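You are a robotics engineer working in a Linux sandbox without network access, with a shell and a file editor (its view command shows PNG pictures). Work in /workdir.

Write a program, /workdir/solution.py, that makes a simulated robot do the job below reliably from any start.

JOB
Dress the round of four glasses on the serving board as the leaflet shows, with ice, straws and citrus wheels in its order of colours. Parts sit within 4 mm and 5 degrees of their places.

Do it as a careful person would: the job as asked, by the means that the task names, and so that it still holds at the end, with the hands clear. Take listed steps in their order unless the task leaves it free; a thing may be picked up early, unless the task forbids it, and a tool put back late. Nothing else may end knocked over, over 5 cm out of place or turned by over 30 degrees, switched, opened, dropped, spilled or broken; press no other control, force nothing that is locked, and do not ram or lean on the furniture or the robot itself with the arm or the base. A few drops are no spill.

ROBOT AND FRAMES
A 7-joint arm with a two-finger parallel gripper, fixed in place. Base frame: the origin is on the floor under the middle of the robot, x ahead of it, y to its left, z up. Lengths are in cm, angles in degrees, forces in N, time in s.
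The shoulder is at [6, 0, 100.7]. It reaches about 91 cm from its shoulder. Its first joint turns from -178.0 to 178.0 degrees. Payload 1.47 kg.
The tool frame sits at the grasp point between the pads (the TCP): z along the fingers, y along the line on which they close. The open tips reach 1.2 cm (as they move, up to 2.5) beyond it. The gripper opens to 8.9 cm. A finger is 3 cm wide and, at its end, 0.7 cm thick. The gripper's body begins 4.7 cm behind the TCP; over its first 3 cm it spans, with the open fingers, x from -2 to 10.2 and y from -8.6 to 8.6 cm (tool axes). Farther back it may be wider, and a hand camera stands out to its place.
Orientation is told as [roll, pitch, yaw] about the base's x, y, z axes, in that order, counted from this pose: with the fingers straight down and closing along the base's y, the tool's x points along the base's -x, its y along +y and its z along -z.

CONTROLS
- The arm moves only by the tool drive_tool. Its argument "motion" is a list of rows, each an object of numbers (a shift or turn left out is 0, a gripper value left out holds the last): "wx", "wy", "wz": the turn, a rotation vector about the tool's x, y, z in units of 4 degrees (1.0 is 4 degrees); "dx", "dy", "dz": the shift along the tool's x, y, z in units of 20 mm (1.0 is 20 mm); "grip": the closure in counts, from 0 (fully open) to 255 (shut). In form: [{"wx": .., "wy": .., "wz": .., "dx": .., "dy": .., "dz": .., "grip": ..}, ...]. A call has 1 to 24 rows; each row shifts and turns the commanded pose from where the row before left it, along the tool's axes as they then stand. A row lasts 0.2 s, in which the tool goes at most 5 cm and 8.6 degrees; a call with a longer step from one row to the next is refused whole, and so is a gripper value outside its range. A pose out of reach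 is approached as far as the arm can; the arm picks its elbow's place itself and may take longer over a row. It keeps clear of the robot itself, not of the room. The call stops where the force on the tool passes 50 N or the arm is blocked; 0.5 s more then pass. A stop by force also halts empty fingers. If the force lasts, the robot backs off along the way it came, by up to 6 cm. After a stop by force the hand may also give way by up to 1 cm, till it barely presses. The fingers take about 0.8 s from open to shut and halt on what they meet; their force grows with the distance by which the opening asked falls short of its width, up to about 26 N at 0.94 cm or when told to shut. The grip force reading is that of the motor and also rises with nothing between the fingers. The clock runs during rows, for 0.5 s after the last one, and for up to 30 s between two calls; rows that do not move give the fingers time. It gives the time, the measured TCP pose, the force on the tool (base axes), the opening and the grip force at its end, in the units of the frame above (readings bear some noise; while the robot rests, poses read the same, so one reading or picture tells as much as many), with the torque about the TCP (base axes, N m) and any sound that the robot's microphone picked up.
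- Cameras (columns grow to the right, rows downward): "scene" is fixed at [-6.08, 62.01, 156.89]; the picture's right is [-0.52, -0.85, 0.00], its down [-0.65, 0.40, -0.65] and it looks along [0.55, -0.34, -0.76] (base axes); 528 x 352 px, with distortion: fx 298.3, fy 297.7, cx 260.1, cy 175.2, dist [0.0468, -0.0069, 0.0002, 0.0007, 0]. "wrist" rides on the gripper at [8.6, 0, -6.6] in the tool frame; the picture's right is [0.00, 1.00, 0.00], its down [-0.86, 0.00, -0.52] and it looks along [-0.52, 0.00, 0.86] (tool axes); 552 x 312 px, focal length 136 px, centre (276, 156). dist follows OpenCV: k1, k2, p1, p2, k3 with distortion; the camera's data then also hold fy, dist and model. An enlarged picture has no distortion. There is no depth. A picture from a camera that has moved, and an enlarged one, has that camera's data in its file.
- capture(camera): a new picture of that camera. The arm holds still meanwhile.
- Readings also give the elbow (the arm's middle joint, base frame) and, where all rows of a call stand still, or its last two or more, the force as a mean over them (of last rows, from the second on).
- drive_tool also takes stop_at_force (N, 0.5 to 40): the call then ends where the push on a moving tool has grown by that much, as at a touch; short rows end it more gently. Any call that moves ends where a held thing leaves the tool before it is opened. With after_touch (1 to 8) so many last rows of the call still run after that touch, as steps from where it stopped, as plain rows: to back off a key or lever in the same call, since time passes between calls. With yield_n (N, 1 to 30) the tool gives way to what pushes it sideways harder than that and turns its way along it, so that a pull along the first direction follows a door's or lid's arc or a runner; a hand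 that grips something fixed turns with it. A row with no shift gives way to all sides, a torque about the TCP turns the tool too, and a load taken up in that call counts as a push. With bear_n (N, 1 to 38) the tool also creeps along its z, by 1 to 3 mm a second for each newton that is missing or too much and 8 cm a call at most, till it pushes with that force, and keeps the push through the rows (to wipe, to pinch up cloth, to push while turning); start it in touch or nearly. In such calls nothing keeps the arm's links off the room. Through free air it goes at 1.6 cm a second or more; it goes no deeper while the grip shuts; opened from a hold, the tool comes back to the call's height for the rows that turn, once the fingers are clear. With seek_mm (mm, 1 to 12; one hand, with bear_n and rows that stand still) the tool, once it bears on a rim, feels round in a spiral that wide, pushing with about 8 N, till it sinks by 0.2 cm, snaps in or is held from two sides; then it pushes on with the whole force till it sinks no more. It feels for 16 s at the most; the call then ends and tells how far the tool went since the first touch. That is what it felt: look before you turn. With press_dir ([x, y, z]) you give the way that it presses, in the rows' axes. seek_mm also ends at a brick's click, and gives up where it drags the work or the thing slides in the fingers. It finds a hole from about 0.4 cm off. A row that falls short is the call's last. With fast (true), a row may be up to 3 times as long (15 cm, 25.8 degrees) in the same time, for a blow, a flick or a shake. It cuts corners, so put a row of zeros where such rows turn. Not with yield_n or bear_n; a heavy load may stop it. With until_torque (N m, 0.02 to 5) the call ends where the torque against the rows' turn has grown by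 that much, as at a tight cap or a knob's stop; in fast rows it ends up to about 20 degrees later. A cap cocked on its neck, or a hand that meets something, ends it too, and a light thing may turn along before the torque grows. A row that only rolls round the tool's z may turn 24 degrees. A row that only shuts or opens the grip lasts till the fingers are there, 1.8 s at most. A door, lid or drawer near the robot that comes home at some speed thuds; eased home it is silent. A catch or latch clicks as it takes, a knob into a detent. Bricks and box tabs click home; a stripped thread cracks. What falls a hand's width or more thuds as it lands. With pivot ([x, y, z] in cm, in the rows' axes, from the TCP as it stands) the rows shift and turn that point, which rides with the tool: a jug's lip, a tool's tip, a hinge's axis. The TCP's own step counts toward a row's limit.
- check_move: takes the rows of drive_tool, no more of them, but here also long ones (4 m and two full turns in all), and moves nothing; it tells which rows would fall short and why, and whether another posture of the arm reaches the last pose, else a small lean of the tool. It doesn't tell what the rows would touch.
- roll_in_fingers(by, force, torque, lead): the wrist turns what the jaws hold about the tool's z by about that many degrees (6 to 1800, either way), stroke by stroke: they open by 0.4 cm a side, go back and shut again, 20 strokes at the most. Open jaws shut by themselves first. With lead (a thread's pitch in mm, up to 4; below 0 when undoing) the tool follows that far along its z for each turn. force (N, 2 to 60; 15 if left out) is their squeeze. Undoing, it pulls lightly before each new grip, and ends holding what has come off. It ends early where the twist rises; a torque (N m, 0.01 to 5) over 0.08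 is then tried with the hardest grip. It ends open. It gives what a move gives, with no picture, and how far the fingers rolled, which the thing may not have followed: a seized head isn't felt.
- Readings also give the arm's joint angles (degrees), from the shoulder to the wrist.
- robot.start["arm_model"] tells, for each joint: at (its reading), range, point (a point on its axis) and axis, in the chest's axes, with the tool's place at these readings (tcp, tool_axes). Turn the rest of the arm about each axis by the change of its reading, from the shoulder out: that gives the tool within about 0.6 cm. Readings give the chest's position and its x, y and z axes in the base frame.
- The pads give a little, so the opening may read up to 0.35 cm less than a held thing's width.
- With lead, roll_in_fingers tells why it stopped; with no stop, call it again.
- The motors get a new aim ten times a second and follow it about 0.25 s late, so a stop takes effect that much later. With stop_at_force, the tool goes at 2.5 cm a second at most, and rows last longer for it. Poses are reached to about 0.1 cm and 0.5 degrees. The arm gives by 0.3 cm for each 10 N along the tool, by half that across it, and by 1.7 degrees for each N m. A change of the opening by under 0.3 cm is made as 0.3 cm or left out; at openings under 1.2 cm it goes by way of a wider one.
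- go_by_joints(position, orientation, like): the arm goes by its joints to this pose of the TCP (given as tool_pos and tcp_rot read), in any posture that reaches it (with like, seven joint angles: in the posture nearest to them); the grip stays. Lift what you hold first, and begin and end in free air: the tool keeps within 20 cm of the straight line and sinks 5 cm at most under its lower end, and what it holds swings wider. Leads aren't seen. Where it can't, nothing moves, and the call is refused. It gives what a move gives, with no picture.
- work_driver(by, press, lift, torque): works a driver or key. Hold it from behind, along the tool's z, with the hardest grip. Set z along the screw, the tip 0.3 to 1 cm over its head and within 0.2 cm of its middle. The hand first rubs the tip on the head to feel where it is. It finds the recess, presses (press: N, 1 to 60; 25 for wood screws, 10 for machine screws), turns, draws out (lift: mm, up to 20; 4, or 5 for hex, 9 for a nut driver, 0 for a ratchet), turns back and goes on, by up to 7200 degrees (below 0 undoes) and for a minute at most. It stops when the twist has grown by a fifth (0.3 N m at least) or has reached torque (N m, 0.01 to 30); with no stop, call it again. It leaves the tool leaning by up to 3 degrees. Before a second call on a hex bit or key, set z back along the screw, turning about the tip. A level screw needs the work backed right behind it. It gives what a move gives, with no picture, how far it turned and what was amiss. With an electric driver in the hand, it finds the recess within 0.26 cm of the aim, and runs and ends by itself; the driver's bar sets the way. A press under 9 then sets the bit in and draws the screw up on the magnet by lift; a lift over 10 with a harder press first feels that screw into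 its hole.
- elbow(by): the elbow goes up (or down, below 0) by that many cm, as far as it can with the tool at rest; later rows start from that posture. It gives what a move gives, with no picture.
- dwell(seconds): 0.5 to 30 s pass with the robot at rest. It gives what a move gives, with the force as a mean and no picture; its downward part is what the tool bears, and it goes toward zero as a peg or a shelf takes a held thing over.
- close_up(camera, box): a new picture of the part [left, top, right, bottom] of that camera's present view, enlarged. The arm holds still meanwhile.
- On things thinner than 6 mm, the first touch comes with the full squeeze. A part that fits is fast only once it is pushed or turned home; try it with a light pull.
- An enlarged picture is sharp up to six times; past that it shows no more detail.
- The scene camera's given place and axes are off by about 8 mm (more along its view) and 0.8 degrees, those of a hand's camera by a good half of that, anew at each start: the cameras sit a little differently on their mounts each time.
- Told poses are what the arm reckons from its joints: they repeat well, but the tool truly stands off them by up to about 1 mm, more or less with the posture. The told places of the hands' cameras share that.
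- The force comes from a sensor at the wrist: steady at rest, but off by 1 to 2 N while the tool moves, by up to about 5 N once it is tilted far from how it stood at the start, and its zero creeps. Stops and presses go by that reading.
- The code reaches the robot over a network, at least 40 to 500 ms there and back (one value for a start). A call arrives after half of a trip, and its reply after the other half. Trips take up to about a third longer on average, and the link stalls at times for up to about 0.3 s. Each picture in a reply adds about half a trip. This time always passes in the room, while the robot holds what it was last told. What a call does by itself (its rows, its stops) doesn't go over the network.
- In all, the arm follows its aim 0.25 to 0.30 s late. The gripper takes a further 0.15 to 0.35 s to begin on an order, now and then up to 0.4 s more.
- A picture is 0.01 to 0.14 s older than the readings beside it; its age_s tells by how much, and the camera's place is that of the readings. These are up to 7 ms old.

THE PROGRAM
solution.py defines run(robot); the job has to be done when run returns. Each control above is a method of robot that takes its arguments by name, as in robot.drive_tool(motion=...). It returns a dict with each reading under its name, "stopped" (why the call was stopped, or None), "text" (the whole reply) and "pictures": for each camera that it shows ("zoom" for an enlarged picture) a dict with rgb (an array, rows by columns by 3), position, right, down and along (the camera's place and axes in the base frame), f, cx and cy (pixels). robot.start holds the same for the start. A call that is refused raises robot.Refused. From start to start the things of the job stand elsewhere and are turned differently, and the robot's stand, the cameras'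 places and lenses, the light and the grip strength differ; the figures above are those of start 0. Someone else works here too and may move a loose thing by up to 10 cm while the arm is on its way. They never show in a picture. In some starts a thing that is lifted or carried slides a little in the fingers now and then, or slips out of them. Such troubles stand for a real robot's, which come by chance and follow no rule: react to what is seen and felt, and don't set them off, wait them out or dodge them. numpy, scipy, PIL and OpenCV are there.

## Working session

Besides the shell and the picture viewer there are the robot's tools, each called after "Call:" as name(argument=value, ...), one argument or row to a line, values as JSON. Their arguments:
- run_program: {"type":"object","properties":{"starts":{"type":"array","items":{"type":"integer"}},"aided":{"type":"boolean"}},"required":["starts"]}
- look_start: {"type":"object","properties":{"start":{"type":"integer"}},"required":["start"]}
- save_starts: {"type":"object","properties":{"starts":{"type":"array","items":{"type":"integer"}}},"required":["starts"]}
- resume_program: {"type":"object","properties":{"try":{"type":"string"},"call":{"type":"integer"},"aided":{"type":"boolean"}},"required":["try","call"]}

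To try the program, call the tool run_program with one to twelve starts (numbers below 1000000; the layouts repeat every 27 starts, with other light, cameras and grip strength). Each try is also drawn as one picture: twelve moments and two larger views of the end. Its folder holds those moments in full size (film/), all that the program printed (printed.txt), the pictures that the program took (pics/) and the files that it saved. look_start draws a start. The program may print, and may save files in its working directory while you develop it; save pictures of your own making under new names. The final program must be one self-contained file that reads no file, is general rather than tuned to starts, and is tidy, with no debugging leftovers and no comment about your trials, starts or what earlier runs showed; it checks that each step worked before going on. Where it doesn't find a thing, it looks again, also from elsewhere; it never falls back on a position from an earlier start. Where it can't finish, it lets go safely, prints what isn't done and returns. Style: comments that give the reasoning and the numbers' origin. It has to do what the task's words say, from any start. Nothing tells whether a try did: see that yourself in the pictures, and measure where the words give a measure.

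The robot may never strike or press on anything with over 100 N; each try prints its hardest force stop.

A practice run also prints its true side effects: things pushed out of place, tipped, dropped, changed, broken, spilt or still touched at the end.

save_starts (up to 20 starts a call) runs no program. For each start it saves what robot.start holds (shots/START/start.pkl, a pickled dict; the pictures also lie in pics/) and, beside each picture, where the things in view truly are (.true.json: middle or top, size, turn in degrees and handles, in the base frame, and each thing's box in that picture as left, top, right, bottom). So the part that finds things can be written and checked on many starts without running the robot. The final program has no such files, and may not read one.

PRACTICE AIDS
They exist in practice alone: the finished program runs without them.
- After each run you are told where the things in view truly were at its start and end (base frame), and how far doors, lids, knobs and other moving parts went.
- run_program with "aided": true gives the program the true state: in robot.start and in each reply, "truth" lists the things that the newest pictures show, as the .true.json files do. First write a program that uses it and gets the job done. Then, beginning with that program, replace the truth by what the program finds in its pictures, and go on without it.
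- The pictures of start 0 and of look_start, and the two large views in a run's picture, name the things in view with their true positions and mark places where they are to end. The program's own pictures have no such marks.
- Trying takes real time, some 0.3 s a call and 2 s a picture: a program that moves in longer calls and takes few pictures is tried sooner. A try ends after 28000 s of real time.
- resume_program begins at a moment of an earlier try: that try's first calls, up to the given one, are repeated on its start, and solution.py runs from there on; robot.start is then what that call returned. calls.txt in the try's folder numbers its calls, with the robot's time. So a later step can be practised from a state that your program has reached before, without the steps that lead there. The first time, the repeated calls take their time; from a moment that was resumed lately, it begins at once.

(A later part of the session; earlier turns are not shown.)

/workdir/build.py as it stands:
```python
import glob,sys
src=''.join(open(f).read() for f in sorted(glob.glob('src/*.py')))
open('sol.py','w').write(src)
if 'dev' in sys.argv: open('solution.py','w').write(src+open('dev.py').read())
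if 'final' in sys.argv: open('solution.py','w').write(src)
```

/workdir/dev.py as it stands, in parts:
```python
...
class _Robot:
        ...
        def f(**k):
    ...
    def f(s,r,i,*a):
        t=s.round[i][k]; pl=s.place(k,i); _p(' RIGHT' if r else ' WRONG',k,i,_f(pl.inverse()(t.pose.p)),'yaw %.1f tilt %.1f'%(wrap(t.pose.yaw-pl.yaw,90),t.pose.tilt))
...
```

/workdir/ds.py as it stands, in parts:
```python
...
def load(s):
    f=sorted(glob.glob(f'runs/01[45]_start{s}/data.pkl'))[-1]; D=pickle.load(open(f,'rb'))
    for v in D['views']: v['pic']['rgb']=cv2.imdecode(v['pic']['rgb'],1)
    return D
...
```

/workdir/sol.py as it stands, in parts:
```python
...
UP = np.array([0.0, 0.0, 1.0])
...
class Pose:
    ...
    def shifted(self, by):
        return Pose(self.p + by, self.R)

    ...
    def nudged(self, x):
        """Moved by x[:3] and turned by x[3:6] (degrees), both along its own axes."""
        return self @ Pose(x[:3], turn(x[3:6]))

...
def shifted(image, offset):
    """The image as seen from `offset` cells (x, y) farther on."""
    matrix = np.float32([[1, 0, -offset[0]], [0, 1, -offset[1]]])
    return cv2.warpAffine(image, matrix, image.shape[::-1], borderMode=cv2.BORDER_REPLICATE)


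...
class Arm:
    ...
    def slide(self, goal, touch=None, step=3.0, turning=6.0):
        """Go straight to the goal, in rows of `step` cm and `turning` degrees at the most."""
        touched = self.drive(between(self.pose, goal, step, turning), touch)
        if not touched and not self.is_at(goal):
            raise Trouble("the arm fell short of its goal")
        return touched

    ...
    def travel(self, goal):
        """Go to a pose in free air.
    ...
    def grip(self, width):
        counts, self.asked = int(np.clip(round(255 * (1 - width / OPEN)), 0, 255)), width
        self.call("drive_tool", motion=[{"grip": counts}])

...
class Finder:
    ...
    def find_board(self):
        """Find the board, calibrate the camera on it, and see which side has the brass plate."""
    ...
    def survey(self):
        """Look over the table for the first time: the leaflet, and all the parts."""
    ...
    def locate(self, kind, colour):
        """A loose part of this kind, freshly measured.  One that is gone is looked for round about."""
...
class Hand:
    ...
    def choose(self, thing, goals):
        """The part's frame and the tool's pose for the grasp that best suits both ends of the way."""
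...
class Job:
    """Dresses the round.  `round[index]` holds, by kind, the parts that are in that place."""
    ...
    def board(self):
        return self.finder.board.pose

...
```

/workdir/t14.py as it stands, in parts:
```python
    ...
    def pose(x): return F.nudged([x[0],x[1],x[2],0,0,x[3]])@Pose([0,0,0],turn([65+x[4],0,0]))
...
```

```bash
cd /workdir && python - <<'EOF'
import pickle,numpy as np
for r in ('018_start1','018_start2'):
    D=pickle.load(open(f'/workdir/runs/{r}/data.pkl','rb'))
    L=D['log']
    for i,e in enumerate(L):
        m=e['args'].get('motion')
        if m and m[0].get('grip')==241: 
            print(r,e['n'],'dt %.1f'%(e['clock']-L[i-1]['clock']),'from',L[i-1]['grip_width'],'to',e['grip_width'],e['grasp_force'],L[i-1]['contact_force'],e['contact_force'],e['ft_torque'], e['text'].split('chest axes')[1][60:200].replace('\n','|'))
EOF
grep -n -i "straw" runs/0{04,05,06,07,08,09,10,11,12,13}_*/printed.txt | grep -i "grip\|width\|force\|w " | cut -c1-200 | head -30; grep -B3 -A8 "orange wheel" runs/018_start1/log.txt | cut -c1-170
```

```text
018_start1 338 dt 1.2 from 2.59 to 0.67 5.5 [0.5, 0.0, 0.0] [0.4, -0.1, -0.1] [-0.01, 0.07, -0.01] 
018_start1 364 dt 1.4 from 2.59 to 0.67 5.5 [0.4, -0.3, -0.1] [0.7, -0.1, -0.1] [0.01, 0.12, -0.03] 
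018_start1 390 dt 1.4 from 2.59 to 0.67 5.2 [0.5, 0.2, -0.2] [0.7, 0.1, -0.1] [-0.03, 0.1, -0.02] 
018_start1 416 dt 1.4 from 2.59 to 0.67 5.8 [0.3, -0.2, -0.4] [0.2, -0.2, -0.3] [0.02, 0.04, 0.0] 
018_start1 443 dt 1.2 from 2.4 to 0.67 5.9 [0.4, 0.0, 0.4] [0.5, 0.1, 0.2] [0.0, 0.08, -0.04] 
018_start1 467 dt 1.2 from 2.43 to 0.56 23.4 [0.5, -0.1, 0.1] [0.2, -0.1, 0.1] [0.01, 0.05, -0.02] 
018_start1 491 dt 1.4 from 2.4 to 0.67 6.8 [0.3, 0.0, 0.5] [0.3, -0.1, 0.6] [0.04, 0.03, -0.01] 
018_start2 316 dt 1.5 from 2.6 to 0.68 6.1 [0.3, -0.9, -0.1] [0.3, -0.9, -0.1] [0.12, 0.03, 0.0] 
018_start2 342 dt 1.3 from 2.6 to 0.68 4.9 [0.4, -0.8, 0.0] [0.5, -0.9, 0.0] [0.12, 0.07, -0.01] 
018_start2 382 dt 1.3 from 2.6 to 0.68 5.4 [0.4, -0.9, 0.0] [0.3, -0.9, 0.2] [0.11, 0.04, 0.0] 
018_start2 422 dt 1.4 from 2.6 to 0.68 4.9 [0.3, -0.9, -0.1] [0.4, -0.9, 0.2] [0.12, 0.06, -0.01] 
018_start2 449 dt 1.5 from 2.4 to 0.68 5.8 [0.5, -0.7, 0.0] [0.5, -0.6, 0.1] [0.08, 0.08, -0.04] 
018_start2 473 dt 1.4 from 2.44 to 0.68 4.6 [0.7, -0.6, -0.1] [0.8, -0.6, 0.2] [0.09, 0.12, -0.05] 
018_start2 495 dt 1.6 from 2.36 to 0.68 4.1 [0.6, -0.6, 0.1] [0.6, -0.7, 0.2] [0.1, 0.1, -0.05] 
runs/005_start4/printed.txt:29:{'stopped': None, 'text': 'would fall short: row 2 (row 2: the arm is stretched; short by 29.4 cm and 0.0 degrees; no clear posture reaches the last pose from here)', 'w
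runs/012_start18/printed.txt:2:held  straw x -0.15 y 2.30 z 100.60 yaw 89 tilt 2 [91.1, 110.1]
runs/012_start18/printed.txt:4:pre  straw x 0.25 y 1.70 z 85.90 yaw -90 tilt 2 [76.4, 95.4]
runs/012_start18/printed.txt:5:rel  straw x 0.45 y 1.50 z 85.90 yaw 89 tilt 3 [76.4, 95.4]
runs/012_start18/printed.txt:6:END  straw x 0.45 y 1.50 z 85.90 yaw 89 tilt 3 [76.4, 95.4]
runs/012_start18/printed.txt:8:held  straw x -0.05 y 1.80 z 100.60 yaw 89 tilt 0 [91.1, 110.1]
runs/012_start18/printed.txt:10:pre  straw x -0.05 y 2.10 z 85.90 yaw 89 tilt 3 [76.4, 95.4]
runs/012_start18/printed.txt:11:rel  straw x -0.05 y 2.10 z 85.90 yaw 89 tilt 3 [76.4, 95.4]
runs/012_start18/printed.txt:12:END  straw x -0.05 y 2.10 z 85.90 yaw 89 tilt 3 [76.4, 95.4]
runs/012_start18/printed.txt:14:held  straw x -0.05 y 3.00 z 100.40 yaw -90 tilt 6 [90.9, 109.9]
runs/012_start18/printed.txt:16:pre  straw x -0.05 y 3.00 z 92.90 yaw -90 tilt 19 [83.9, 102.0]
runs/012_start18/printed.txt:17:rel  straw x -8.55 y 2.10 z 85.90 yaw 89 tilt 3 [76.4, 95.4]
runs/012_start18/printed.txt:18:END  straw x -8.55 y 2.10 z 85.90 yaw 89 tilt 3 [76.4, 95.4]
runs/012_start18/printed.txt:20:held  straw x -0.05 y 1.00 z 100.50 yaw -90 tilt 0 [91.0, 110.0]
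runs/012_start18/printed.txt:22:pre  straw x 0.05 y 5.10 z 90.00 yaw -90 tilt 32 [81.8, 98.3]
runs/012_start18/printed.txt:23:rel  straw x 0.25 y 4.00 z 82.20 yaw 34 tilt 77 [79.6, 84.8]
runs/012_start18/printed.txt:24:END  straw x 0.25 y 4.00 z 82.20 yaw 34 tilt 77 [79.6, 84.8]
runs/013_start18/printed.txt:1:held ail straw x -0.05 y 1.90 z 100.40 yaw 60 tilt 0 [
runs/013_start18/printed.txt:2:pre ail straw x -0.05 y 2.10 z 85.90 yaw 59 tilt 0 
runs/013_start18/printed.txt:3:END ail straw x 0.15 y 1.40 z 85.90 yaw 59 tilt 4 
runs/013_start18/printed.txt:4:held ail straw x -0.15 y 1.70 z 100.60 yaw 63 tilt 0 [
runs/013_start18/printed.txt:5:pre ail straw x 0.05 y 2.20 z 85.90 yaw 62 tilt 2 
runs/013_start18/printed.txt:6:END ail straw x 0.05 y 1.80 z 85.90 yaw 62 tilt 1 
runs/013_start18/printed.txt:7:held ail straw x -0.05 y 1.90 z 100.40 yaw 61 tilt 1 [
runs/013_start18/printed.txt:8:pre ail straw x -0.05 y 1.90 z 85.90 yaw 59 tilt 3 
runs/013_start18/printed.txt:9:END ail straw x -0.15 y 1.50 z 85.90 yaw 55 tilt 0 
runs/013_start18/printed.txt:25:FIN ['ail straw x 1.45 y 1.50 z 85.80 yaw 62 tilt 10 ', 'wheel x 0.15 y 0.10 z 87.60 yaw 38 tilt 99 ']
runs/013_start18/printed.txt:26:FIN ['ail straw x 0.05 y 1.90 z 85.90 yaw 62 tilt 0 ', 'e wheel x 2.45 y 0.00 z 88.10 yaw 0 tilt 0 ']
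runs/013_start18/printed.txt:27:FIN ['ail straw x -0.15 y 1.50 z 85.90 yaw 55 tilt 0 ', ' wheel x 2.65 y 0.10 z 88.10 yaw 0 tilt 0 ']
[452 p117 657s]  lower rest -0.06 F 0.2 0.1 0.6 T -0.03 0.05 -0.02
[454 p117 660s] == serve_wheel 1
[460 p119 666s]    fit wheel measure [119, 120] sup 1.00 1.00 mv 0.04 0.04 0.08 rot -0.1 0.0 0.3 err 0.01 -0.08 0.06 tilt 0.3/0 yaw -0.2
[460 p119 666s]  choose orange wheel polar -33 51 82 -61 25 cost 0.00
[461 p119 667s] LIKE -25 2 0 122 -31 50 88 got -34 2 9 122 -31 51 88
[464 p120 671s]    fit wheel pick [121] sup 1.00 mv 0.03 0.05 -0.00 rot -0.0 -0.0 0.1 err 0.11 0.03 0.06 tilt 0.3/0 yaw -0.1
[468 p120 677s]  picked w 0.56
[471 p120 682s]  carried polar -5 62 101 -79 25
[472 p121 682s]    fit wheel regard [122] sup 0.83 mv -0.08 -0.06 -0.40 rot -0.0 -0.0 -0.1 err 0.08 -0.00 -0.12 tilt 0.5/0 yaw 0.1
[473 p122 682s]    fit glass check_rim [123] sup 0.85 mv 0.01 0.03 -0.00 rot -0.0 0.0 -0.0 err 0.11 0.05 0.02 tilt 0.0/0
[476 p122 690s]  lower rest -0.33 F 0.2 -0.2 0.3 T -0.02 0.08 -0.04
[478 p122 693s] == serve_wheel 3
```

```bash
cd /workdir && sed -n '336,339p;465,468p' runs/018_start1/calls.txt | cut -c1-200; cat > solution.py <<'EOF'
def run(robot):
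    def g(c):
        r=robot.drive_tool(motion=[{"grip":c}]); return r
    for c in (237,238,239,240,241):
        out=[]
        for k in range(8):
            r=g(c); out.append('%.2f/%.0f'%(r['grip_width'],r['grasp_force']))
            g(180+k*3)
        print(c,' '.join(out))
EOF
```

```text
336 472.9 s drive_tool
337 475.3 s drive_tool
338 476.5 s drive_tool
339 478.9 s drive_tool
465 672.1 s drive_tool
466 674.3 s drive_tool
467 675.5 s drive_tool
468 677.3 s drive_tool
```

Call:
resume_program(
  try="018_start1",
  call=466,
)

```text
start 1: the program ran to its end; ended at 763 s after 80 calls; force stops 0; side effects: none; picture: runs/019_start1/film.png
truly, at the start (base frame, cm): serving board middle [67.5, -3.6, 75.1], turned 95.0 degrees; collins glass middle [77.3, 19.7, 81.0], turned -146.0 degrees; long ice block middle [55.4, 12.5, 78.4], turned 80.0 degrees; cocktail straw middle [57.9, -35.9, 84.3], turned 86.0 degrees; lime wheel middle [62.3, -29.2, 78.4], turned -94.0 degrees; collins glass middle [57.9, 33.3, 81.3], turned 90.0 degrees; long ice block middle [42.7, -4.8, 78.4], turned 15.0 degrees; cocktail straw middle [45.9, -35.0, 84.3], turned 86.0 degrees; orange wheel middle [48.4, -28.2, 78.4], turned -94.0 degrees; collins glass middle [65.8, 21.7, 81.3], turned -21.0 degrees; long ice block middle [43.8, -21.2, 78.4], turned 117.0 degrees; cocktail straw middle [63.8, -36.3, 84.3], turned 86.0 degrees; collins glass middle [81.0, 32.6, 80.7], turned -75.0 degrees; long ice block middle [57.1, -8.8, 78.4], turned -102.0 degrees; cocktail straw middle [51.9, -35.5, 84.3], turned 86.0 degrees; lemon wheel middle [55.4, -28.7, 78.4], turned -94.0 degrees
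truly, at the end (base frame, cm): serving board middle [67.5, -3.6, 75.1], turned 95.0 degrees; collins glass middle [67.0, 0.8, 81.9], turned -64.0 degrees; long ice block middle [67.3, 1.1, 80.8], turned 116.0 degrees; cocktail straw middle [62.6, -19.6, 76.2], turned 64.0 degrees; lime wheel middle [68.3, -13.8, 88.1], turned -84.0 degrees; collins glass middle [68.6, -16.3, 81.9], turned 4.0 degrees; cocktail straw middle [66.1, -8.2, 85.9], turned 137.0 degrees; orange wheel middle [48.3, -28.2, 78.4], turned -94.0 degrees; collins glass middle [67.9, -8.0, 81.9], turned 88.0 degrees; long ice block middle [68.4, -8.1, 80.8], turned 65.0 degrees; cocktail straw middle [65.1, 0.7, 85.9], turned 121.0 degrees; collins glass middle [66.2, 9.1, 81.9], turned -162.0 degrees; long ice block middle [66.3, 8.8, 80.8], turned -26.0 degrees; cocktail straw middle [64.3, 8.9, 85.9], turned 137.0 degrees; lemon wheel middle [55.4, -28.7, 78.4], turned -94.0 degrees; garnish stand middle [55.1, -31.7, 77.0], turned -94.0 degrees
237 0.72/0 0.67/2 0.72/3 0.67/3 0.67/3 0.67/3 0.67/3 0.67/3
238 0.67/4 0.67/3 0.67/4 0.67/3 0.67/3 0.67/4 0.67/3 0.67/3
239 0.67/4 0.67/4 0.67/3 0.67/4 0.67/3 0.67/3 0.67/4 0.67/4
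240 0.56/23 0.61/0 0.61/4 0.61/0 0.61/4 0.61/0 0.61/5 0.61/0
241 0.61/4 0.61/5 0.61/5 0.61/6 0.61/6 0.61/6 0.61/6 0.61/6
```

```bash
cd /workdir && python build.py && cp sol.py solution.py && cat >> solution.py <<'EOF'

def run(robot):
    job=Job(robot); f,arm,hand=job.finder,job.arm,job.hand
    f.find_board(); f.survey()
    rng=np.random.default_rng(0)
    def g(c):
        r=robot.drive_tool(motion=[{"grip":c}]); return r
    for colour,c in (("green",237),("blue",238),("yellow",239),("orange",241)):
        t=f.locate("straw",colour)
        t.pose,tool=hand.choose(t,[(0,t.pose)])
        arm.grip(2.6); arm.travel(tool.shifted(UP*6)); arm.slide(tool)
        for pre in (None,215):
            out=[]
            for k in range(30):
                if pre: g(pre)
                r=g(c); out.append('%.0f'%(r['grasp_force']) if r['grasp_force']<9 else '[%.2f/%.0f]'%(r['grip_width'],r['grasp_force']))
                g(int(rng.integers(175,190)))
                if k%2: arm.slide(tool.nudged([0,rng.uniform(-.1,.1),0,0,0,0]))
            print(c,pre,''.join(out))
        arm.slide(tool.shifted(UP*6))
EOF
```

```text
(no output)
```

Call:
run_program(
  starts=[1,4],
)

```text
start 1: the program ran to its end; ended at 971 s after 811 calls; force stops 0; side effects: hb straw3 broken; picture: runs/020_start1/film.png
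truly, at the start (base frame, cm): serving board middle [67.5, -3.6, 75.1], turned 95.0 degrees; collins glass middle [77.3, 19.7, 81.0], turned -146.0 degrees; long ice block middle [55.4, 12.5, 78.4], turned 80.0 degrees; cocktail straw middle [57.9, -35.9, 84.3], turned 86.0 degrees; lime wheel middle [62.3, -29.2, 78.4], turned -94.0 degrees; collins glass middle [57.9, 33.3, 81.3], turned 90.0 degrees; long ice block middle [42.7, -4.8, 78.4], turned 15.0 degrees; cocktail straw middle [45.9, -35.0, 84.3], turned 86.0 degrees; orange wheel middle [48.4, -28.2, 78.4], turned -94.0 degrees; collins glass middle [65.8, 21.7, 81.3], turned -21.0 degrees; long ice block middle [43.8, -21.2, 78.4], turned 117.0 degrees; cocktail straw middle [63.8, -36.3, 84.3], turned 86.0 degrees; collins glass middle [81.0, 32.6, 80.7], turned -75.0 degrees; long ice block middle [57.1, -8.8, 78.4], turned -102.0 degrees; cocktail straw middle [51.9, -35.5, 84.3], turned 86.0 degrees; lemon wheel middle [55.4, -28.7, 78.4], turned -94.0 degrees
truly, at the end (base frame, cm): serving board middle [67.5, -3.6, 75.1], turned 95.0 degrees; collins glass middle [77.3, 19.7, 81.0], turned -146.0 degrees; long ice block middle [55.4, 12.5, 78.4], turned 80.0 degrees; cocktail straw middle [57.9, -35.9, 84.3], turned 80.0 degrees; lime wheel middle [62.3, -29.2, 78.4], turned -94.0 degrees; collins glass middle [57.9, 33.3, 81.3], turned 90.0 degrees; long ice block middle [42.7, -4.8, 78.4], turned 15.0 degrees; cocktail straw middle [45.9, -35.1, 84.3], turned 90.0 degrees; orange wheel middle [48.4, -28.2, 78.4], turned -94.0 degrees; collins glass middle [65.8, 21.7, 81.3], turned -21.0 degrees; long ice block middle [43.8, -21.2, 78.4], turned 117.0 degrees; cocktail straw middle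 [63.9, -36.3, 84.3], turned 80.0 degrees; collins glass middle [81.0, 32.6, 80.7], turned -75.0 degrees; long ice block middle [57.1, -8.8, 78.4], turned -102.0 degrees; cocktail straw middle [51.6, -35.7, 84.3], turned 93.0 degrees; lemon wheel middle [55.4, -28.7, 78.4], turned -94.0 degrees
237 None 120200302013020120101013020201
237 215 010120202020030202010030202020
238 None 130240231240230240202402020241
238 215 302013030230202413024020231301
239 None 4454455545445545[0.51/22]0000000200000
239 215 001000002000000200002000000002
241 None 655455545555444455545544554545
241 215 454445554544545455454455544555

start 4: the program ran to its end; ended at 1185 s after 795 calls; force stops 0; side effects: hb straw2 broken; hb straw3 broken; picture: runs/020_start4/film.png
truly, at the start (base frame, cm): serving board middle [43.2, 40.8, 75.1], turned -42.0 degrees; collins glass middle [12.2, 41.3, 80.7], turned 58.0 degrees; long ice block middle [51.6, 45.3, 78.4], turned 140.0 degrees; cocktail straw middle [65.7, 15.3, 84.3], turned 134.0 degrees; lime wheel middle [63.6, 23.1, 78.4], turned -46.0 degrees; collins glass middle [8.2, 54.2, 81.3], turned -152.0 degrees; long ice block middle [58.9, 38.2, 78.4], turned -120.0 degrees; cocktail straw middle [57.1, 6.9, 84.3], turned 134.0 degrees; orange wheel middle [53.6, 13.3, 78.4], turned -46.0 degrees; collins glass middle [20.6, 55.1, 81.3], turned -91.0 degrees; long ice block middle [42.1, 57.4, 78.4], turned -136.0 degrees; cocktail straw middle [69.9, 19.5, 84.3], turned 134.0 degrees; collins glass middle [35.5, 65.8, 81.1], turned -6.0 degrees; long ice block middle [35.0, 19.5, 78.4], turned 6.0 degrees; cocktail straw middle [61.4, 11.1, 84.3], turned 134.0 degrees; lemon wheel middle [58.6, 18.2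, 78.4], turned -46.0 degrees
truly, at the end (base frame, cm): serving board middle [43.2, 40.8, 75.1], turned -42.0 degrees; collins glass middle [12.2, 41.3, 80.7], turned 58.0 degrees; long ice block middle [51.6, 45.3, 78.4], turned 140.0 degrees; cocktail straw middle [65.7, 15.3, 84.3], turned 129.0 degrees; lime wheel middle [63.6, 23.1, 78.4], turned -46.0 degrees; collins glass middle [8.2, 54.2, 81.3], turned -152.0 degrees; long ice block middle [58.9, 38.2, 78.4], turned -120.0 degrees; cocktail straw middle [57.1, 6.9, 84.3], turned 126.0 degrees; orange wheel middle [53.6, 13.3, 78.4], turned -46.0 degrees; collins glass middle [20.6, 55.1, 81.3], turned -91.0 degrees; long ice block middle [42.1, 57.4, 78.4], turned -136.0 degrees; cocktail straw middle [70.0, 19.1, 84.3], turned 131.0 degrees; collins glass middle [35.5, 65.8, 81.1], turned -6.0 degrees; long ice block middle [35.0, 19.5, 78.4], turned 6.0 degrees; cocktail straw middle [61.3, 11.4, 84.3], turned 130.0 degrees; lemon wheel middle [58.6, 18.2, 78.4], turned -46.0 degrees
237 None 301301202302302002013020120140
237 215 201202302013010030201201012020
238 None 134[0.59/20]00000020000000020000002000
238 215 000001000000002000000020000000
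239 None [0.56/23]00000100000000000001000001000
239 215 000300000200003000002000003000
241 None 655555545455455544554555555545
241 215 555555555555555545555456555555
```

```bash
cd /workdir && cp sol.py solution.py && cat >> solution.py <<'EOF'

def run(robot):
    from collections import Counter
    job=Job(robot); f,arm,hand=job.finder,job.arm,job.hand
    f.find_board(); f.survey()
    rng=np.random.default_rng(0)
    def g(c):
        r=robot.drive_tool(motion=[{"grip":c}]); return r
    cs=(241,242,243,244) if f.board.pose.p[1]<10 else (242,245,247,250)
    for kind,colour,c in [("straw",a,b) for a,b in zip(("green","orange","blue","yellow"),cs)]+[("wheel",a,b) for a,b in zip(("green","orange","yellow"),cs)]:
        t=f.locate(kind,colour)
        t.pose,tool=hand.choose(t,[(0,t.pose)])
        arm.grip(2.6); arm.travel(tool.shifted(UP*6)); arm.slide(tool)
        out=[]
        for k in range(110 if kind=='straw' else 50):
            r=g(c); out.append('%.0f'%(r['grasp_force']) if r['grasp_force']<17 else '[%d %.2f/%.0f]'%(k,r['grip_width'],r['grasp_force']))
            g(int(rng.integers(175,190)))
            if k%3==2: arm.slide(tool.nudged([0,rng.uniform(-.1,.1),0,0,0,0]))
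        print(kind,colour,c,sorted(Counter(out).items())[:9])
        arm.slide(tool.shifted(UP*6))
EOF
```

```text
(no output)
```

Call:
run_program(
  starts=[1,4],
  aided=true,
)

```text
start 1: the program ran to its end; ended at 1914 s after 1491 calls; force stops 0; side effects: hb straw2 broken; hb straw3 broken; picture: runs/021_start1/film.png
truly, at the start (base frame, cm): serving board middle [67.5, -3.6, 75.1], turned 95.0 degrees; collins glass middle [77.3, 19.7, 81.0], turned -146.0 degrees; long ice block middle [55.4, 12.5, 78.4], turned 80.0 degrees; cocktail straw middle [57.9, -35.9, 84.3], turned 86.0 degrees; lime wheel middle [62.3, -29.2, 78.4], turned -94.0 degrees; collins glass middle [57.9, 33.3, 81.3], turned 90.0 degrees; long ice block middle [42.7, -4.8, 78.4], turned 15.0 degrees; cocktail straw middle [45.9, -35.0, 84.3], turned 86.0 degrees; orange wheel middle [48.4, -28.2, 78.4], turned -94.0 degrees; collins glass middle [65.8, 21.7, 81.3], turned -21.0 degrees; long ice block middle [43.8, -21.2, 78.4], turned 117.0 degrees; cocktail straw middle [63.8, -36.3, 84.3], turned 86.0 degrees; collins glass middle [81.0, 32.6, 80.7], turned -75.0 degrees; long ice block middle [57.1, -8.8, 78.4], turned -102.0 degrees; cocktail straw middle [51.9, -35.5, 84.3], turned 86.0 degrees; lemon wheel middle [55.4, -28.7, 78.4], turned -94.0 degrees
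truly, at the end (base frame, cm): serving board middle [67.5, -3.6, 75.1], turned 95.0 degrees; collins glass middle [77.3, 19.7, 81.0], turned -146.0 degrees; long ice block middle [55.4, 12.5, 78.4], turned 80.0 degrees; lime wheel middle [62.3, -29.2, 78.4], turned -94.0 degrees; collins glass middle [57.9, 33.3, 81.3], turned 90.0 degrees; long ice block middle [42.7, -4.8, 78.4], turned 15.0 degrees; cocktail straw middle [45.9, -35.1, 84.3], turned 98.0 degrees; orange wheel middle [48.3, -28.2, 78.4], turned -94.0 degrees; collins glass middle [65.8, 21.7, 81.3], turned -21.0 degrees; long ice block middle [43.8, -21.2, 78.4], turned 117.0 degrees; cocktail straw middle [64.1, -35.9, 84.3], turned 81.0 degrees; collins glass middle [81.0, 32.6, 80.7], turned -75.0 degrees; long ice block middle [57.1, -8.8, 78.4], turned -102.0 degrees; cocktail straw middle [51.5, -35.8, 84.3], turned 88.0 degrees; lemon wheel middle [55.4, -28.7, 78.4], turned -94.0 degrees; garnish stand middle [55.2, -31.7, 77.0], turned -94.0 degrees
straw green 241 [('4', 1), ('5', 100), ('6', 9)]
straw orange 242 [('4', 21), ('5', 79), ('6', 10)]
straw blue 243 [('4', 69), ('5', 40), ('[1 0.48/25]', 1)]
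straw yellow 244 [('[0 0.45/24]', 1), ('[1 0.40/26]', 1), ('[10 0.40/26]', 1), ('[100 0.40/26]', 1), ('[101 0.40/26]', 1), ('[102 0.40/26]', 1), ('[103 0.40/25]', 1), ('[104 0.40/25]', 1), ('[105 0.40/26]', 1)]
wheel green 241 [('5', 31), ('6', 17), ('7', 1), ('[2 0.61/23]', 1)]
wheel orange 242 [('5', 26), ('6', 22), ('7', 1), ('[1 0.56/23]', 1)]
wheel yellow 243 [('5', 38), ('6', 11), ('[0 0.51/25]', 1)]

start 4: the program ran to its end; ended at 2359 s after 1475 calls; force stops 0; side effects: hb straw1 broken; hb straw3 broken; picture: runs/021_start4/film.png
truly, at the start (base frame, cm): serving board middle [43.2, 40.8, 75.1], turned -42.0 degrees; collins glass middle [12.2, 41.3, 80.7], turned 58.0 degrees; long ice block middle [51.6, 45.3, 78.4], turned 140.0 degrees; cocktail straw middle [65.7, 15.3, 84.3], turned 134.0 degrees; lime wheel middle [63.6, 23.1, 78.4], turned -46.0 degrees; collins glass middle [8.2, 54.2, 81.3], turned -152.0 degrees; long ice block middle [58.9, 38.2, 78.4], turned -120.0 degrees; cocktail straw middle [57.1, 6.9, 84.3], turned 134.0 degrees; orange wheel middle [53.6, 13.3, 78.4], turned -46.0 degrees; collins glass middle [20.6, 55.1, 81.3], turned -91.0 degrees; long ice block middle [42.1, 57.4, 78.4], turned -136.0 degrees; cocktail straw middle [69.9, 19.5, 84.3], turned 134.0 degrees; collins glass middle [35.5, 65.8, 81.1], turned -6.0 degrees; long ice block middle [35.0, 19.5, 78.4], turned 6.0 degrees; cocktail straw middle [61.4, 11.1, 84.3], turned 134.0 degrees; lemon wheel middle [58.6, 18.2, 78.4], turned -46.0 degrees
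truly, at the end (base frame, cm): serving board middle [43.2, 40.8, 75.1], turned -42.0 degrees; collins glass middle [12.2, 41.3, 80.7], turned 58.0 degrees; long ice block middle [51.6, 45.3, 78.4], turned 140.0 degrees; cocktail straw middle [65.7, 15.3, 84.3], turned 124.0 degrees; lime wheel middle [63.6, 23.1, 78.4], turned -45.0 degrees; collins glass middle [8.2, 54.2, 81.3], turned -152.0 degrees; long ice block middle [58.9, 38.2, 78.4], turned -120.0 degrees; cocktail straw middle [57.2, 6.7, 84.3], turned 131.0 degrees; orange wheel middle [53.6, 13.3, 78.4], turned -45.0 degrees; collins glass middle [20.6, 55.1, 81.3], turned -91.0 degrees; long ice block middle [42.1, 57.4, 78.4], turned -136.0 degrees; cocktail straw middle [69.9, 19.5, 84.3], turned 125.0 degrees; collins glass middle [35.5, 65.8, 81.1], turned -6.0 degrees; long ice block middle [35.0, 19.5, 78.4], turned 6.0 degrees; cocktail straw middle [61.4, 11.1, 84.3], turned 131.0 degrees; lemon wheel middle [58.6, 18.2, 78.4], turned -46.0 degrees
straw green 242 [('4', 12), ('5', 85), ('6', 12), ('7', 1)]
straw orange 245 [('[0 0.53/25]', 1), ('[1 0.49/26]', 1), ('[10 0.49/27]', 1), ('[100 0.49/26]', 1), ('[101 0.49/26]', 1), ('[102 0.49/26]', 1), ('[103 0.49/26]', 1), ('[104 0.49/26]', 1), ('[105 0.49/26]', 1)]
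straw blue 247 [('10', 4), ('11', 95), ('12', 11)]
straw yellow 250 [('[0 0.49/26]', 1), ('[1 0.49/26]', 1), ('[10 0.49/26]', 1), ('[100 0.49/26]', 1), ('[101 0.49/26]', 1), ('[102 0.49/26]', 1), ('[103 0.49/26]', 1), ('[104 0.49/26]', 1), ('[105 0.49/26]', 1)]
wheel green 242 [('4', 17), ('5', 31), ('7', 1), ('[1 0.53/23]', 1)]
wheel orange 245 [('[0 0.53/24]', 1), ('[1 0.49/27]', 1), ('[10 0.49/27]', 1), ('[11 0.49/27]', 1), ('[12 0.49/26]', 1), ('[13 0.49/26]', 1), ('[14 0.49/27]', 1), ('[15 0.49/26]', 1), ('[16 0.49/26]', 1)]
wheel yellow 247 [('10', 44), ('11', 5), ('[1 0.49/24]', 1)]
```

```bash
cd /workdir
cp sol.py solution.py && cat >> solution.py <<'EOF'

def run(robot):
    job=Job(robot); f,arm,hand=job.finder,job.arm,job.hand
    f.find_board(); f.survey()
    rng=np.random.default_rng(0)
    def g(*c):
        r=robot.drive_tool(motion=[{"grip":k} for k in c]); return r
    def s(r): return '%d/%.0f'%(round(100*r['grip_width']),r['grasp_force'])
    for kind,colour in [("straw",a) for a in ("green","orange","blue","yellow")]+[("wheel",a) for a in ("green","orange","yellow")]:
        t=f.locate(kind,colour)
        t.pose,tool=hand.choose(t,[(0,t.pose)])
        arm.grip(2.6); arm.travel(tool.shifted(UP*6))
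        out=[]
        for mode in 'TTTTPPPPDDDD':
            g(255); g(60); g(180)
            arm.slide(tool.nudged([0,rng.uniform(-.05,.05),0,0,0,0]))
            if mode=='T':
                r=g(237); o=s(r)
                if r['grasp_force']>1.5: r=g(246); o+='>'+s(r)
            elif mode=='P': g(222); r=g(241); o=s(r)
            else: r=g(241); o=s(r)
            out.append(o)
            g(180); arm.slide(tool.shifted(UP*5))
        print(kind[0],' '.join(out[:4]),'|',' '.join(out[4:8]),'|',' '.join(out[8:]))
EOF
```

```text
(no output)
```

Call:
run_program(
  starts=[1,4],
  aided=true,
)

```text
start 1: the program ran to its end; ended at 965 s after 730 calls; force stops 0; side effects: hb straw0 broken; hb straw1 broken; hb straw2 broken; hb straw3 broken; picture: runs/022_start1/film.png
truly, at the start (base frame, cm): serving board middle [67.5, -3.6, 75.1], turned 95.0 degrees; collins glass middle [77.3, 19.7, 81.0], turned -146.0 degrees; long ice block middle [55.4, 12.5, 78.4], turned 80.0 degrees; cocktail straw middle [57.9, -35.9, 84.3], turned 86.0 degrees; lime wheel middle [62.3, -29.2, 78.4], turned -94.0 degrees; collins glass middle [57.9, 33.3, 81.3], turned 90.0 degrees; long ice block middle [42.7, -4.8, 78.4], turned 15.0 degrees; cocktail straw middle [45.9, -35.0, 84.3], turned 86.0 degrees; orange wheel middle [48.4, -28.2, 78.4], turned -94.0 degrees; collins glass middle [65.8, 21.7, 81.3], turned -21.0 degrees; long ice block middle [43.8, -21.2, 78.4], turned 117.0 degrees; cocktail straw middle [63.8, -36.3, 84.3], turned 86.0 degrees; collins glass middle [81.0, 32.6, 80.7], turned -75.0 degrees; long ice block middle [57.1, -8.8, 78.4], turned -102.0 degrees; cocktail straw middle [51.9, -35.5, 84.3], turned 86.0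 degrees; lemon wheel middle [55.4, -28.7, 78.4], turned -94.0 degrees
truly, at the end (base frame, cm): serving board middle [67.5, -3.6, 75.1], turned 95.0 degrees; collins glass middle [77.3, 19.7, 81.0], turned -146.0 degrees; long ice block middle [55.4, 12.5, 78.4], turned 80.0 degrees; lime wheel middle [62.3, -29.2, 78.4], turned -94.0 degrees; collins glass middle [57.9, 33.3, 81.3], turned 90.0 degrees; long ice block middle [42.7, -4.8, 78.4], turned 15.0 degrees; cocktail straw middle [45.9, -35.0, 84.3], turned 87.0 degrees; orange wheel middle [48.4, -28.2, 78.4], turned -94.0 degrees; collins glass middle [65.8, 21.7, 81.3], turned -21.0 degrees; long ice block middle [43.8, -21.2, 78.4], turned 117.0 degrees; cocktail straw middle [63.6, -36.6, 84.3], turned 78.0 degrees; collins glass middle [81.0, 32.6, 80.7], turned -75.0 degrees; long ice block middle [57.1, -8.8, 78.4], turned -102.0 degrees; cocktail straw middle [52.2, -35.1, 84.3], turned 87.0 degrees; lemon wheel middle [55.4, -28.7, 78.4], turned -95.0 degrees; garnish stand middle [55.1, -31.7, 77.0], turned -94.0 degrees
s 67/0 67/0 67/2>48/23 56/0 | 48/4 56/0 51/0 48/4 | 48/3 51/0 51/0 61/0
s 67/2>56/12 72/0 61/0 67/0 | 61/4 51/26 48/26 56/0 | 48/26 51/3 51/3 61/0
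s 67/1 67/2>51/23 51/0 61/0 | 51/0 51/4 51/4 45/26 | 56/0 48/0 56/0 48/4
s 67/2>48/22 51/0 56/0 72/0 | 48/2 48/4 56/0 48/3 | 51/0 45/26 45/0 45/0
w 67/3>61/23 64/2 67/0 64/2>61/12 | 56/26 61/4 56/26 56/27 | 61/5 56/27 61/3 56/27
w 72/1 72/0 72/0 67/2>61/11 | 56/25 56/4 56/3 61/3 | 56/5 56/4 51/27 56/3
w 72/0 67/3>64/14 67/3>56/23 61/1 | 51/27 51/4 51/4 56/0 | 51/5 51/4 51/3 51/3

start 4: the program ran to its end; ended at 1166 s after 712 calls; force stops 0; side effects: hb straw0 broken; hb straw1 broken; hb straw2 broken; hb straw3 broken; picture: runs/022_start4/film.png
truly, at the start (base frame, cm): serving board middle [43.2, 40.8, 75.1], turned -42.0 degrees; collins glass middle [12.2, 41.3, 80.7], turned 58.0 degrees; long ice block middle [51.6, 45.3, 78.4], turned 140.0 degrees; cocktail straw middle [65.7, 15.3, 84.3], turned 134.0 degrees; lime wheel middle [63.6, 23.1, 78.4], turned -46.0 degrees; collins glass middle [8.2, 54.2, 81.3], turned -152.0 degrees; long ice block middle [58.9, 38.2, 78.4], turned -120.0 degrees; cocktail straw middle [57.1, 6.9, 84.3], turned 134.0 degrees; orange wheel middle [53.6, 13.3, 78.4], turned -46.0 degrees; collins glass middle [20.6, 55.1, 81.3], turned -91.0 degrees; long ice block middle [42.1, 57.4, 78.4], turned -136.0 degrees; cocktail straw middle [69.9, 19.5, 84.3], turned 134.0 degrees; collins glass middle [35.5, 65.8, 81.1], turned -6.0 degrees; long ice block middle [35.0, 19.5, 78.4], turned 6.0 degrees; cocktail straw middle [61.4, 11.1, 84.3], turned 134.0 degrees; lemon wheel middle [58.6, 18.2, 78.4], turned -46.0 degrees
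truly, at the end (base frame, cm): serving board middle [43.2, 40.8, 75.1], turned -42.0 degrees; collins glass middle [12.2, 41.3, 80.7], turned 58.0 degrees; long ice block middle [51.6, 45.3, 78.4], turned 140.0 degrees; cocktail straw middle [65.5, 15.7, 84.3], turned 133.0 degrees; lime wheel middle [63.7, 23.1, 78.4], turned -46.0 degrees; collins glass middle [8.2, 54.2, 81.3], turned -152.0 degrees; long ice block middle [58.9, 38.2, 78.4], turned -120.0 degrees; cocktail straw middle [57.2, 6.6, 84.3], turned 133.0 degrees; orange wheel middle [53.7, 13.3, 78.4], turned -46.0 degrees; collins glass middle [20.6, 55.1, 81.3], turned -91.0 degrees; long ice block middle [42.1, 57.4, 78.4], turned -136.0 degrees; cocktail straw middle [69.9, 19.6, 84.3], turned 133.0 degrees; collins glass middle [35.5, 65.8, 81.1], turned -6.0 degrees; long ice block middle [35.0, 19.5, 78.4], turned 6.0 degrees; cocktail straw middle [61.4, 11.1, 84.3], turned 133.0 degrees; lemon wheel middle [58.6, 18.2, 78.4], turned -45.0 degrees
s 66/1 66/2>56/11 59/0 66/0 | 56/3 56/5 56/4 56/3 | 45/25 53/0 45/4 45/3
s 66/1 66/2>59/11 66/0 66/0 | 59/6 53/25 53/3 49/26 | 53/3 53/4 53/0 53/4
s 66/2>63/12 66/0 73/0 66/0 | 63/5 63/6 66/4 63/5 | 53/24 53/4 53/4 53/3
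s 66/3>53/23 66/0 56/0 56/0 | 56/0 53/5 53/4 53/3 | 53/2 53/5 56/0 49/26
w 73/1 66/3>49/22 66/0 73/0 | 56/0 53/0 45/27 49/0 | 56/0 49/0 53/0 53/0
w 66/3>56/11 73/0 63/0 66/0 | 59/4 59/4 59/4 59/4 | 59/4 59/4 59/3 49/26
w 73/0 73/0 73/1 66/3>53/22 | 53/4 56/2 53/4 49/26 | 49/3 53/2 49/2 49/3
```

```bash
cd /workdir
cp sol.py solution.py && cat >> solution.py <<'EOF'

def run(robot):
    job=Job(robot); f,arm,hand=job.finder,job.arm,job.hand
    f.find_board(); f.survey()
    rng=np.random.default_rng(0)
    def g(*c):
        r=robot.drive_tool(motion=[{"grip":k} for k in c]); return r
    for colour,c in zip(("green","orange","blue","yellow"),(242,241,242,241)):
        t=f.locate("straw",colour)
        t.pose,tool=hand.choose(t,[(0,t.pose)])
        arm.grip(2.6); arm.travel(tool.shifted(UP*6))
        out=[]
        for k in range(30):
            shut=g(255)['grasp_force']; g(180)
            arm.slide(tool.nudged([0,rng.uniform(-.1,.1),0,0,0,0]))
            r=g(c); out.append(r['grasp_force']); w=r['grip_width']
            g(180); arm.slide(tool.shifted(UP*5))
            if out[-1]>9: break
        print(c,'shut %.0f n %d F %.1f..%.1f last w %.2f'%(shut,len(out),min(out),max(out),w))
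EOF
```

```text
(no output)
```

Call:
run_program(
  starts=[5,7,10],
  aided=true,
)

```text
start 5: the program ran to its end; ended at 1046 s after 762 calls; force stops 0; side effects: hb straw1 broken; picture: runs/023_start5/film.png
truly, at the start (base frame, cm): serving board middle [50.0, -12.5, 75.1], turned -90.0 degrees; collins glass middle [59.8, -4.5, 80.7], turned 102.0 degrees; long ice block middle [27.2, -22.8, 78.4], turned -149.0 degrees; cocktail straw middle [53.6, -45.1, 84.3], turned 82.0 degrees; lime wheel middle [58.5, -38.7, 78.4], turned -98.0 degrees; collins glass middle [33.0, 25.0, 81.3], turned -44.0 degrees; long ice block middle [42.1, -20.0, 78.4], turned 163.0 degrees; cocktail straw middle [41.7, -43.5, 84.3], turned 82.0 degrees; orange wheel middle [44.6, -36.8, 78.4], turned -98.0 degrees; collins glass middle [42.4, 25.9, 81.3], turned -53.0 degrees; long ice block middle [51.3, 11.5, 79.0], turned 20.0 degrees; cocktail straw middle [59.5, -45.9, 84.3], turned 82.0 degrees; collins glass middle [26.9, 14.6, 81.1], turned 42.0 degrees; long ice block middle [41.6, -1.2, 78.4], turned 6.0 degrees; cocktail straw middle [47.6, -44.3, 84.3], turned 82.0 degrees; lemon wheel middle [51.5, -37.8, 78.4], turned -98.0 degrees
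truly, at the end (base frame, cm): serving board middle [50.0, -12.5, 75.1], turned -90.0 degrees; collins glass middle [59.8, -4.5, 80.7], turned 102.0 degrees; long ice block middle [27.2, -22.8, 78.4], turned -149.0 degrees; cocktail straw middle [53.5, -45.2, 84.3], turned 85.0 degrees; lime wheel middle [58.5, -38.7, 78.4], turned -98.0 degrees; collins glass middle [33.0, 25.0, 81.3], turned -44.0 degrees; long ice block middle [42.1, -20.0, 78.4], turned 163.0 degrees; cocktail straw middle [41.6, -43.6, 84.3], turned 85.0 degrees; orange wheel middle [44.6, -36.8, 78.4], turned -98.0 degrees; collins glass middle [42.4, 25.9, 81.3], turned -53.0 degrees; long ice block middle [51.3, 11.5, 79.0], turned 20.0 degrees; cocktail straw middle [59.5, -45.9, 84.3], turned 85.0 degrees; collins glass middle [26.9, 14.6, 81.1], turned 42.0 degrees; long ice block middle [41.6, -1.2, 78.4], turned 6.0 degrees; cocktail straw middle [47.6, -44.4, 84.3], turned 84.0 degrees; lemon wheel middle [51.5, -37.8, 78.4], turned -98.0 degrees
242 shut 22 n 30 F 5.6..6.7 last w 0.67
241 shut 23 n 25 F 0.6..25.4 last w 0.38
242 shut 22 n 30 F 5.5..6.9 last w 0.67
241 shut 21 n 30 F 3.8..6.6 last w 0.67

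start 7: the program ran to its end; ended at 1026 s after 790 calls; force stops 0; side effects: none; picture: runs/023_start7/film.png
truly, at the start (base frame, cm): serving board middle [44.4, 39.4, 75.1], turned -43.0 degrees; collins glass middle [4.9, 53.3, 81.1], turned -86.0 degrees; long ice block middle [53.5, 49.5, 78.4], turned 177.0 degrees; cocktail straw middle [72.7, 18.4, 84.3], turned 142.0 degrees; lime wheel middle [69.5, 25.9, 78.4], turned -38.0 degrees; collins glass middle [24.9, 62.6, 81.3], turned -156.0 degrees; long ice block middle [14.2, 48.2, 79.0], turned -165.0 degrees; cocktail straw middle [65.3, 8.9, 84.3], turned 142.0 degrees; orange wheel middle [61.0, 14.8, 78.4], turned -38.0 degrees; collins glass middle [35.4, 66.3, 81.1], turned -65.0 degrees; long ice block middle [37.5, 34.4, 78.4], turned -107.0 degrees; cocktail straw middle [76.3, 23.2, 84.3], turned 142.0 degrees; collins glass middle [21.4, 53.3, 81.3], turned 14.0 degrees; long ice block middle [54.4, 5.1, 78.4], turned -19.0 degrees; cocktail straw middle [69.0, 13.7, 84.3], turned 142.0 degrees; lemon wheel middle [65.3, 20.3, 78.4], turned -38.0 degrees
truly, at the end (base frame, cm): serving board middle [44.4, 39.4, 75.1], turned -43.0 degrees; collins glass middle [4.9, 53.3, 81.1], turned -86.0 degrees; long ice block middle [53.5, 49.5, 78.4], turned 177.0 degrees; cocktail straw middle [72.7, 18.4, 84.3], turned 143.0 degrees; lime wheel middle [69.5, 25.9, 78.4], turned -38.0 degrees; collins glass middle [24.9, 62.6, 81.3], turned -156.0 degrees; long ice block middle [14.2, 48.2, 79.0], turned -165.0 degrees; cocktail straw middle [65.4, 8.9, 84.3], turned 145.0 degrees; orange wheel middle [61.0, 14.8, 78.4], turned -38.0 degrees; collins glass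 middle [35.4, 66.3, 81.1], turned -65.0 degrees; long ice block middle [37.5, 34.4, 78.4], turned -107.0 degrees; cocktail straw middle [76.4, 23.2, 84.3], turned 144.0 degrees; collins glass middle [21.4, 53.3, 81.3], turned 14.0 degrees; long ice block middle [54.4, 5.1, 78.4], turned -19.0 degrees; cocktail straw middle [69.0, 13.7, 84.3], turned 143.0 degrees; lemon wheel middle [65.3, 20.3, 78.4], turned -38.0 degrees
242 shut 22 n 30 F 5.2..6.8 last w 0.68
241 shut 21 n 30 F 5.3..6.7 last w 0.68
242 shut 22 n 30 F 5.2..6.4 last w 0.68
241 shut 22 n 30 F 5.1..6.7 last w 0.68

start 10: the program ran to its end; ended at 1034 s after 788 calls; force stops 0; side effects: none; picture: runs/023_start10/film.png
truly, at the start (base frame, cm): serving board middle [54.8, 30.0, 75.1], turned -45.0 degrees; collins glass middle [33.7, 58.8, 81.3], turned -93.0 degrees; long ice block middle [20.3, 38.0, 79.0], turned 142.0 degrees; cocktail straw middle [77.6, 9.2, 84.3], turned 136.0 degrees; lime wheel middle [75.4, 16.9, 78.4], turned -44.0 degrees; collins glass middle [24.6, 53.2, 81.3], turned -72.0 degrees; long ice block middle [58.7, 15.0, 78.4], turned -152.0 degrees; cocktail straw middle [69.2, 0.6, 84.3], turned 136.0 degrees; orange wheel middle [65.6, 6.9, 78.4], turned -44.0 degrees; collins glass middle [54.2, 44.5, 80.7], turned -171.0 degrees; long ice block middle [42.8, 29.2, 78.4], turned -16.0 degrees; cocktail straw middle [81.8, 13.5, 84.3], turned 136.0 degrees; collins glass middle [16.3, 46.1, 81.3], turned 62.0 degrees; long ice block middle [45.0, 9.3, 78.4], turned 149.0 degrees; cocktail straw middle [73.4, 4.9, 84.3], turned 136.0 degrees; lemon wheel middle [70.5, 11.9, 78.4], turned -44.0 degrees
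truly, at the end (base frame, cm): serving board middle [54.8, 30.0, 75.1], turned -45.0 degrees; collins glass middle [33.7, 58.8, 81.3], turned -93.0 degrees; long ice block middle [20.3, 38.0, 79.0], turned 142.0 degrees; cocktail straw middle [77.6, 9.2, 84.3], turned 143.0 degrees; lime wheel middle [75.4, 16.9, 78.4], turned -44.0 degrees; collins glass middle [24.6, 53.2, 81.3], turned -72.0 degrees; long ice block middle [58.7, 15.0, 78.4], turned -152.0 degrees; cocktail straw middle [69.2, 0.5, 84.3], turned 143.0 degrees; orange wheel middle [65.6, 6.9, 78.4], turned -44.0 degrees; collins glass middle [54.2, 44.5, 80.7], turned -171.0 degrees; long ice block middle [42.8, 29.2, 78.4], turned -16.0 degrees; cocktail straw middle [81.8, 13.4, 84.3], turned 127.0 degrees; collins glass middle [16.3, 46.1, 81.3], turned 62.0 degrees; long ice block middle [45.0, 9.3, 78.4], turned 149.0 degrees; cocktail straw middle [73.5, 4.8, 84.3], turned 143.0 degrees; lemon wheel middle [70.5, 11.9, 78.4], turned -44.0 degrees
242 shut 22 n 30 F 5.3..6.2 last w 0.65
241 shut 23 n 30 F 5.0..6.3 last w 0.65
242 shut 22 n 30 F 5.1..6.2 last w 0.65
241 shut 22 n 30 F 5.2..6.6 last w 0.65
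```

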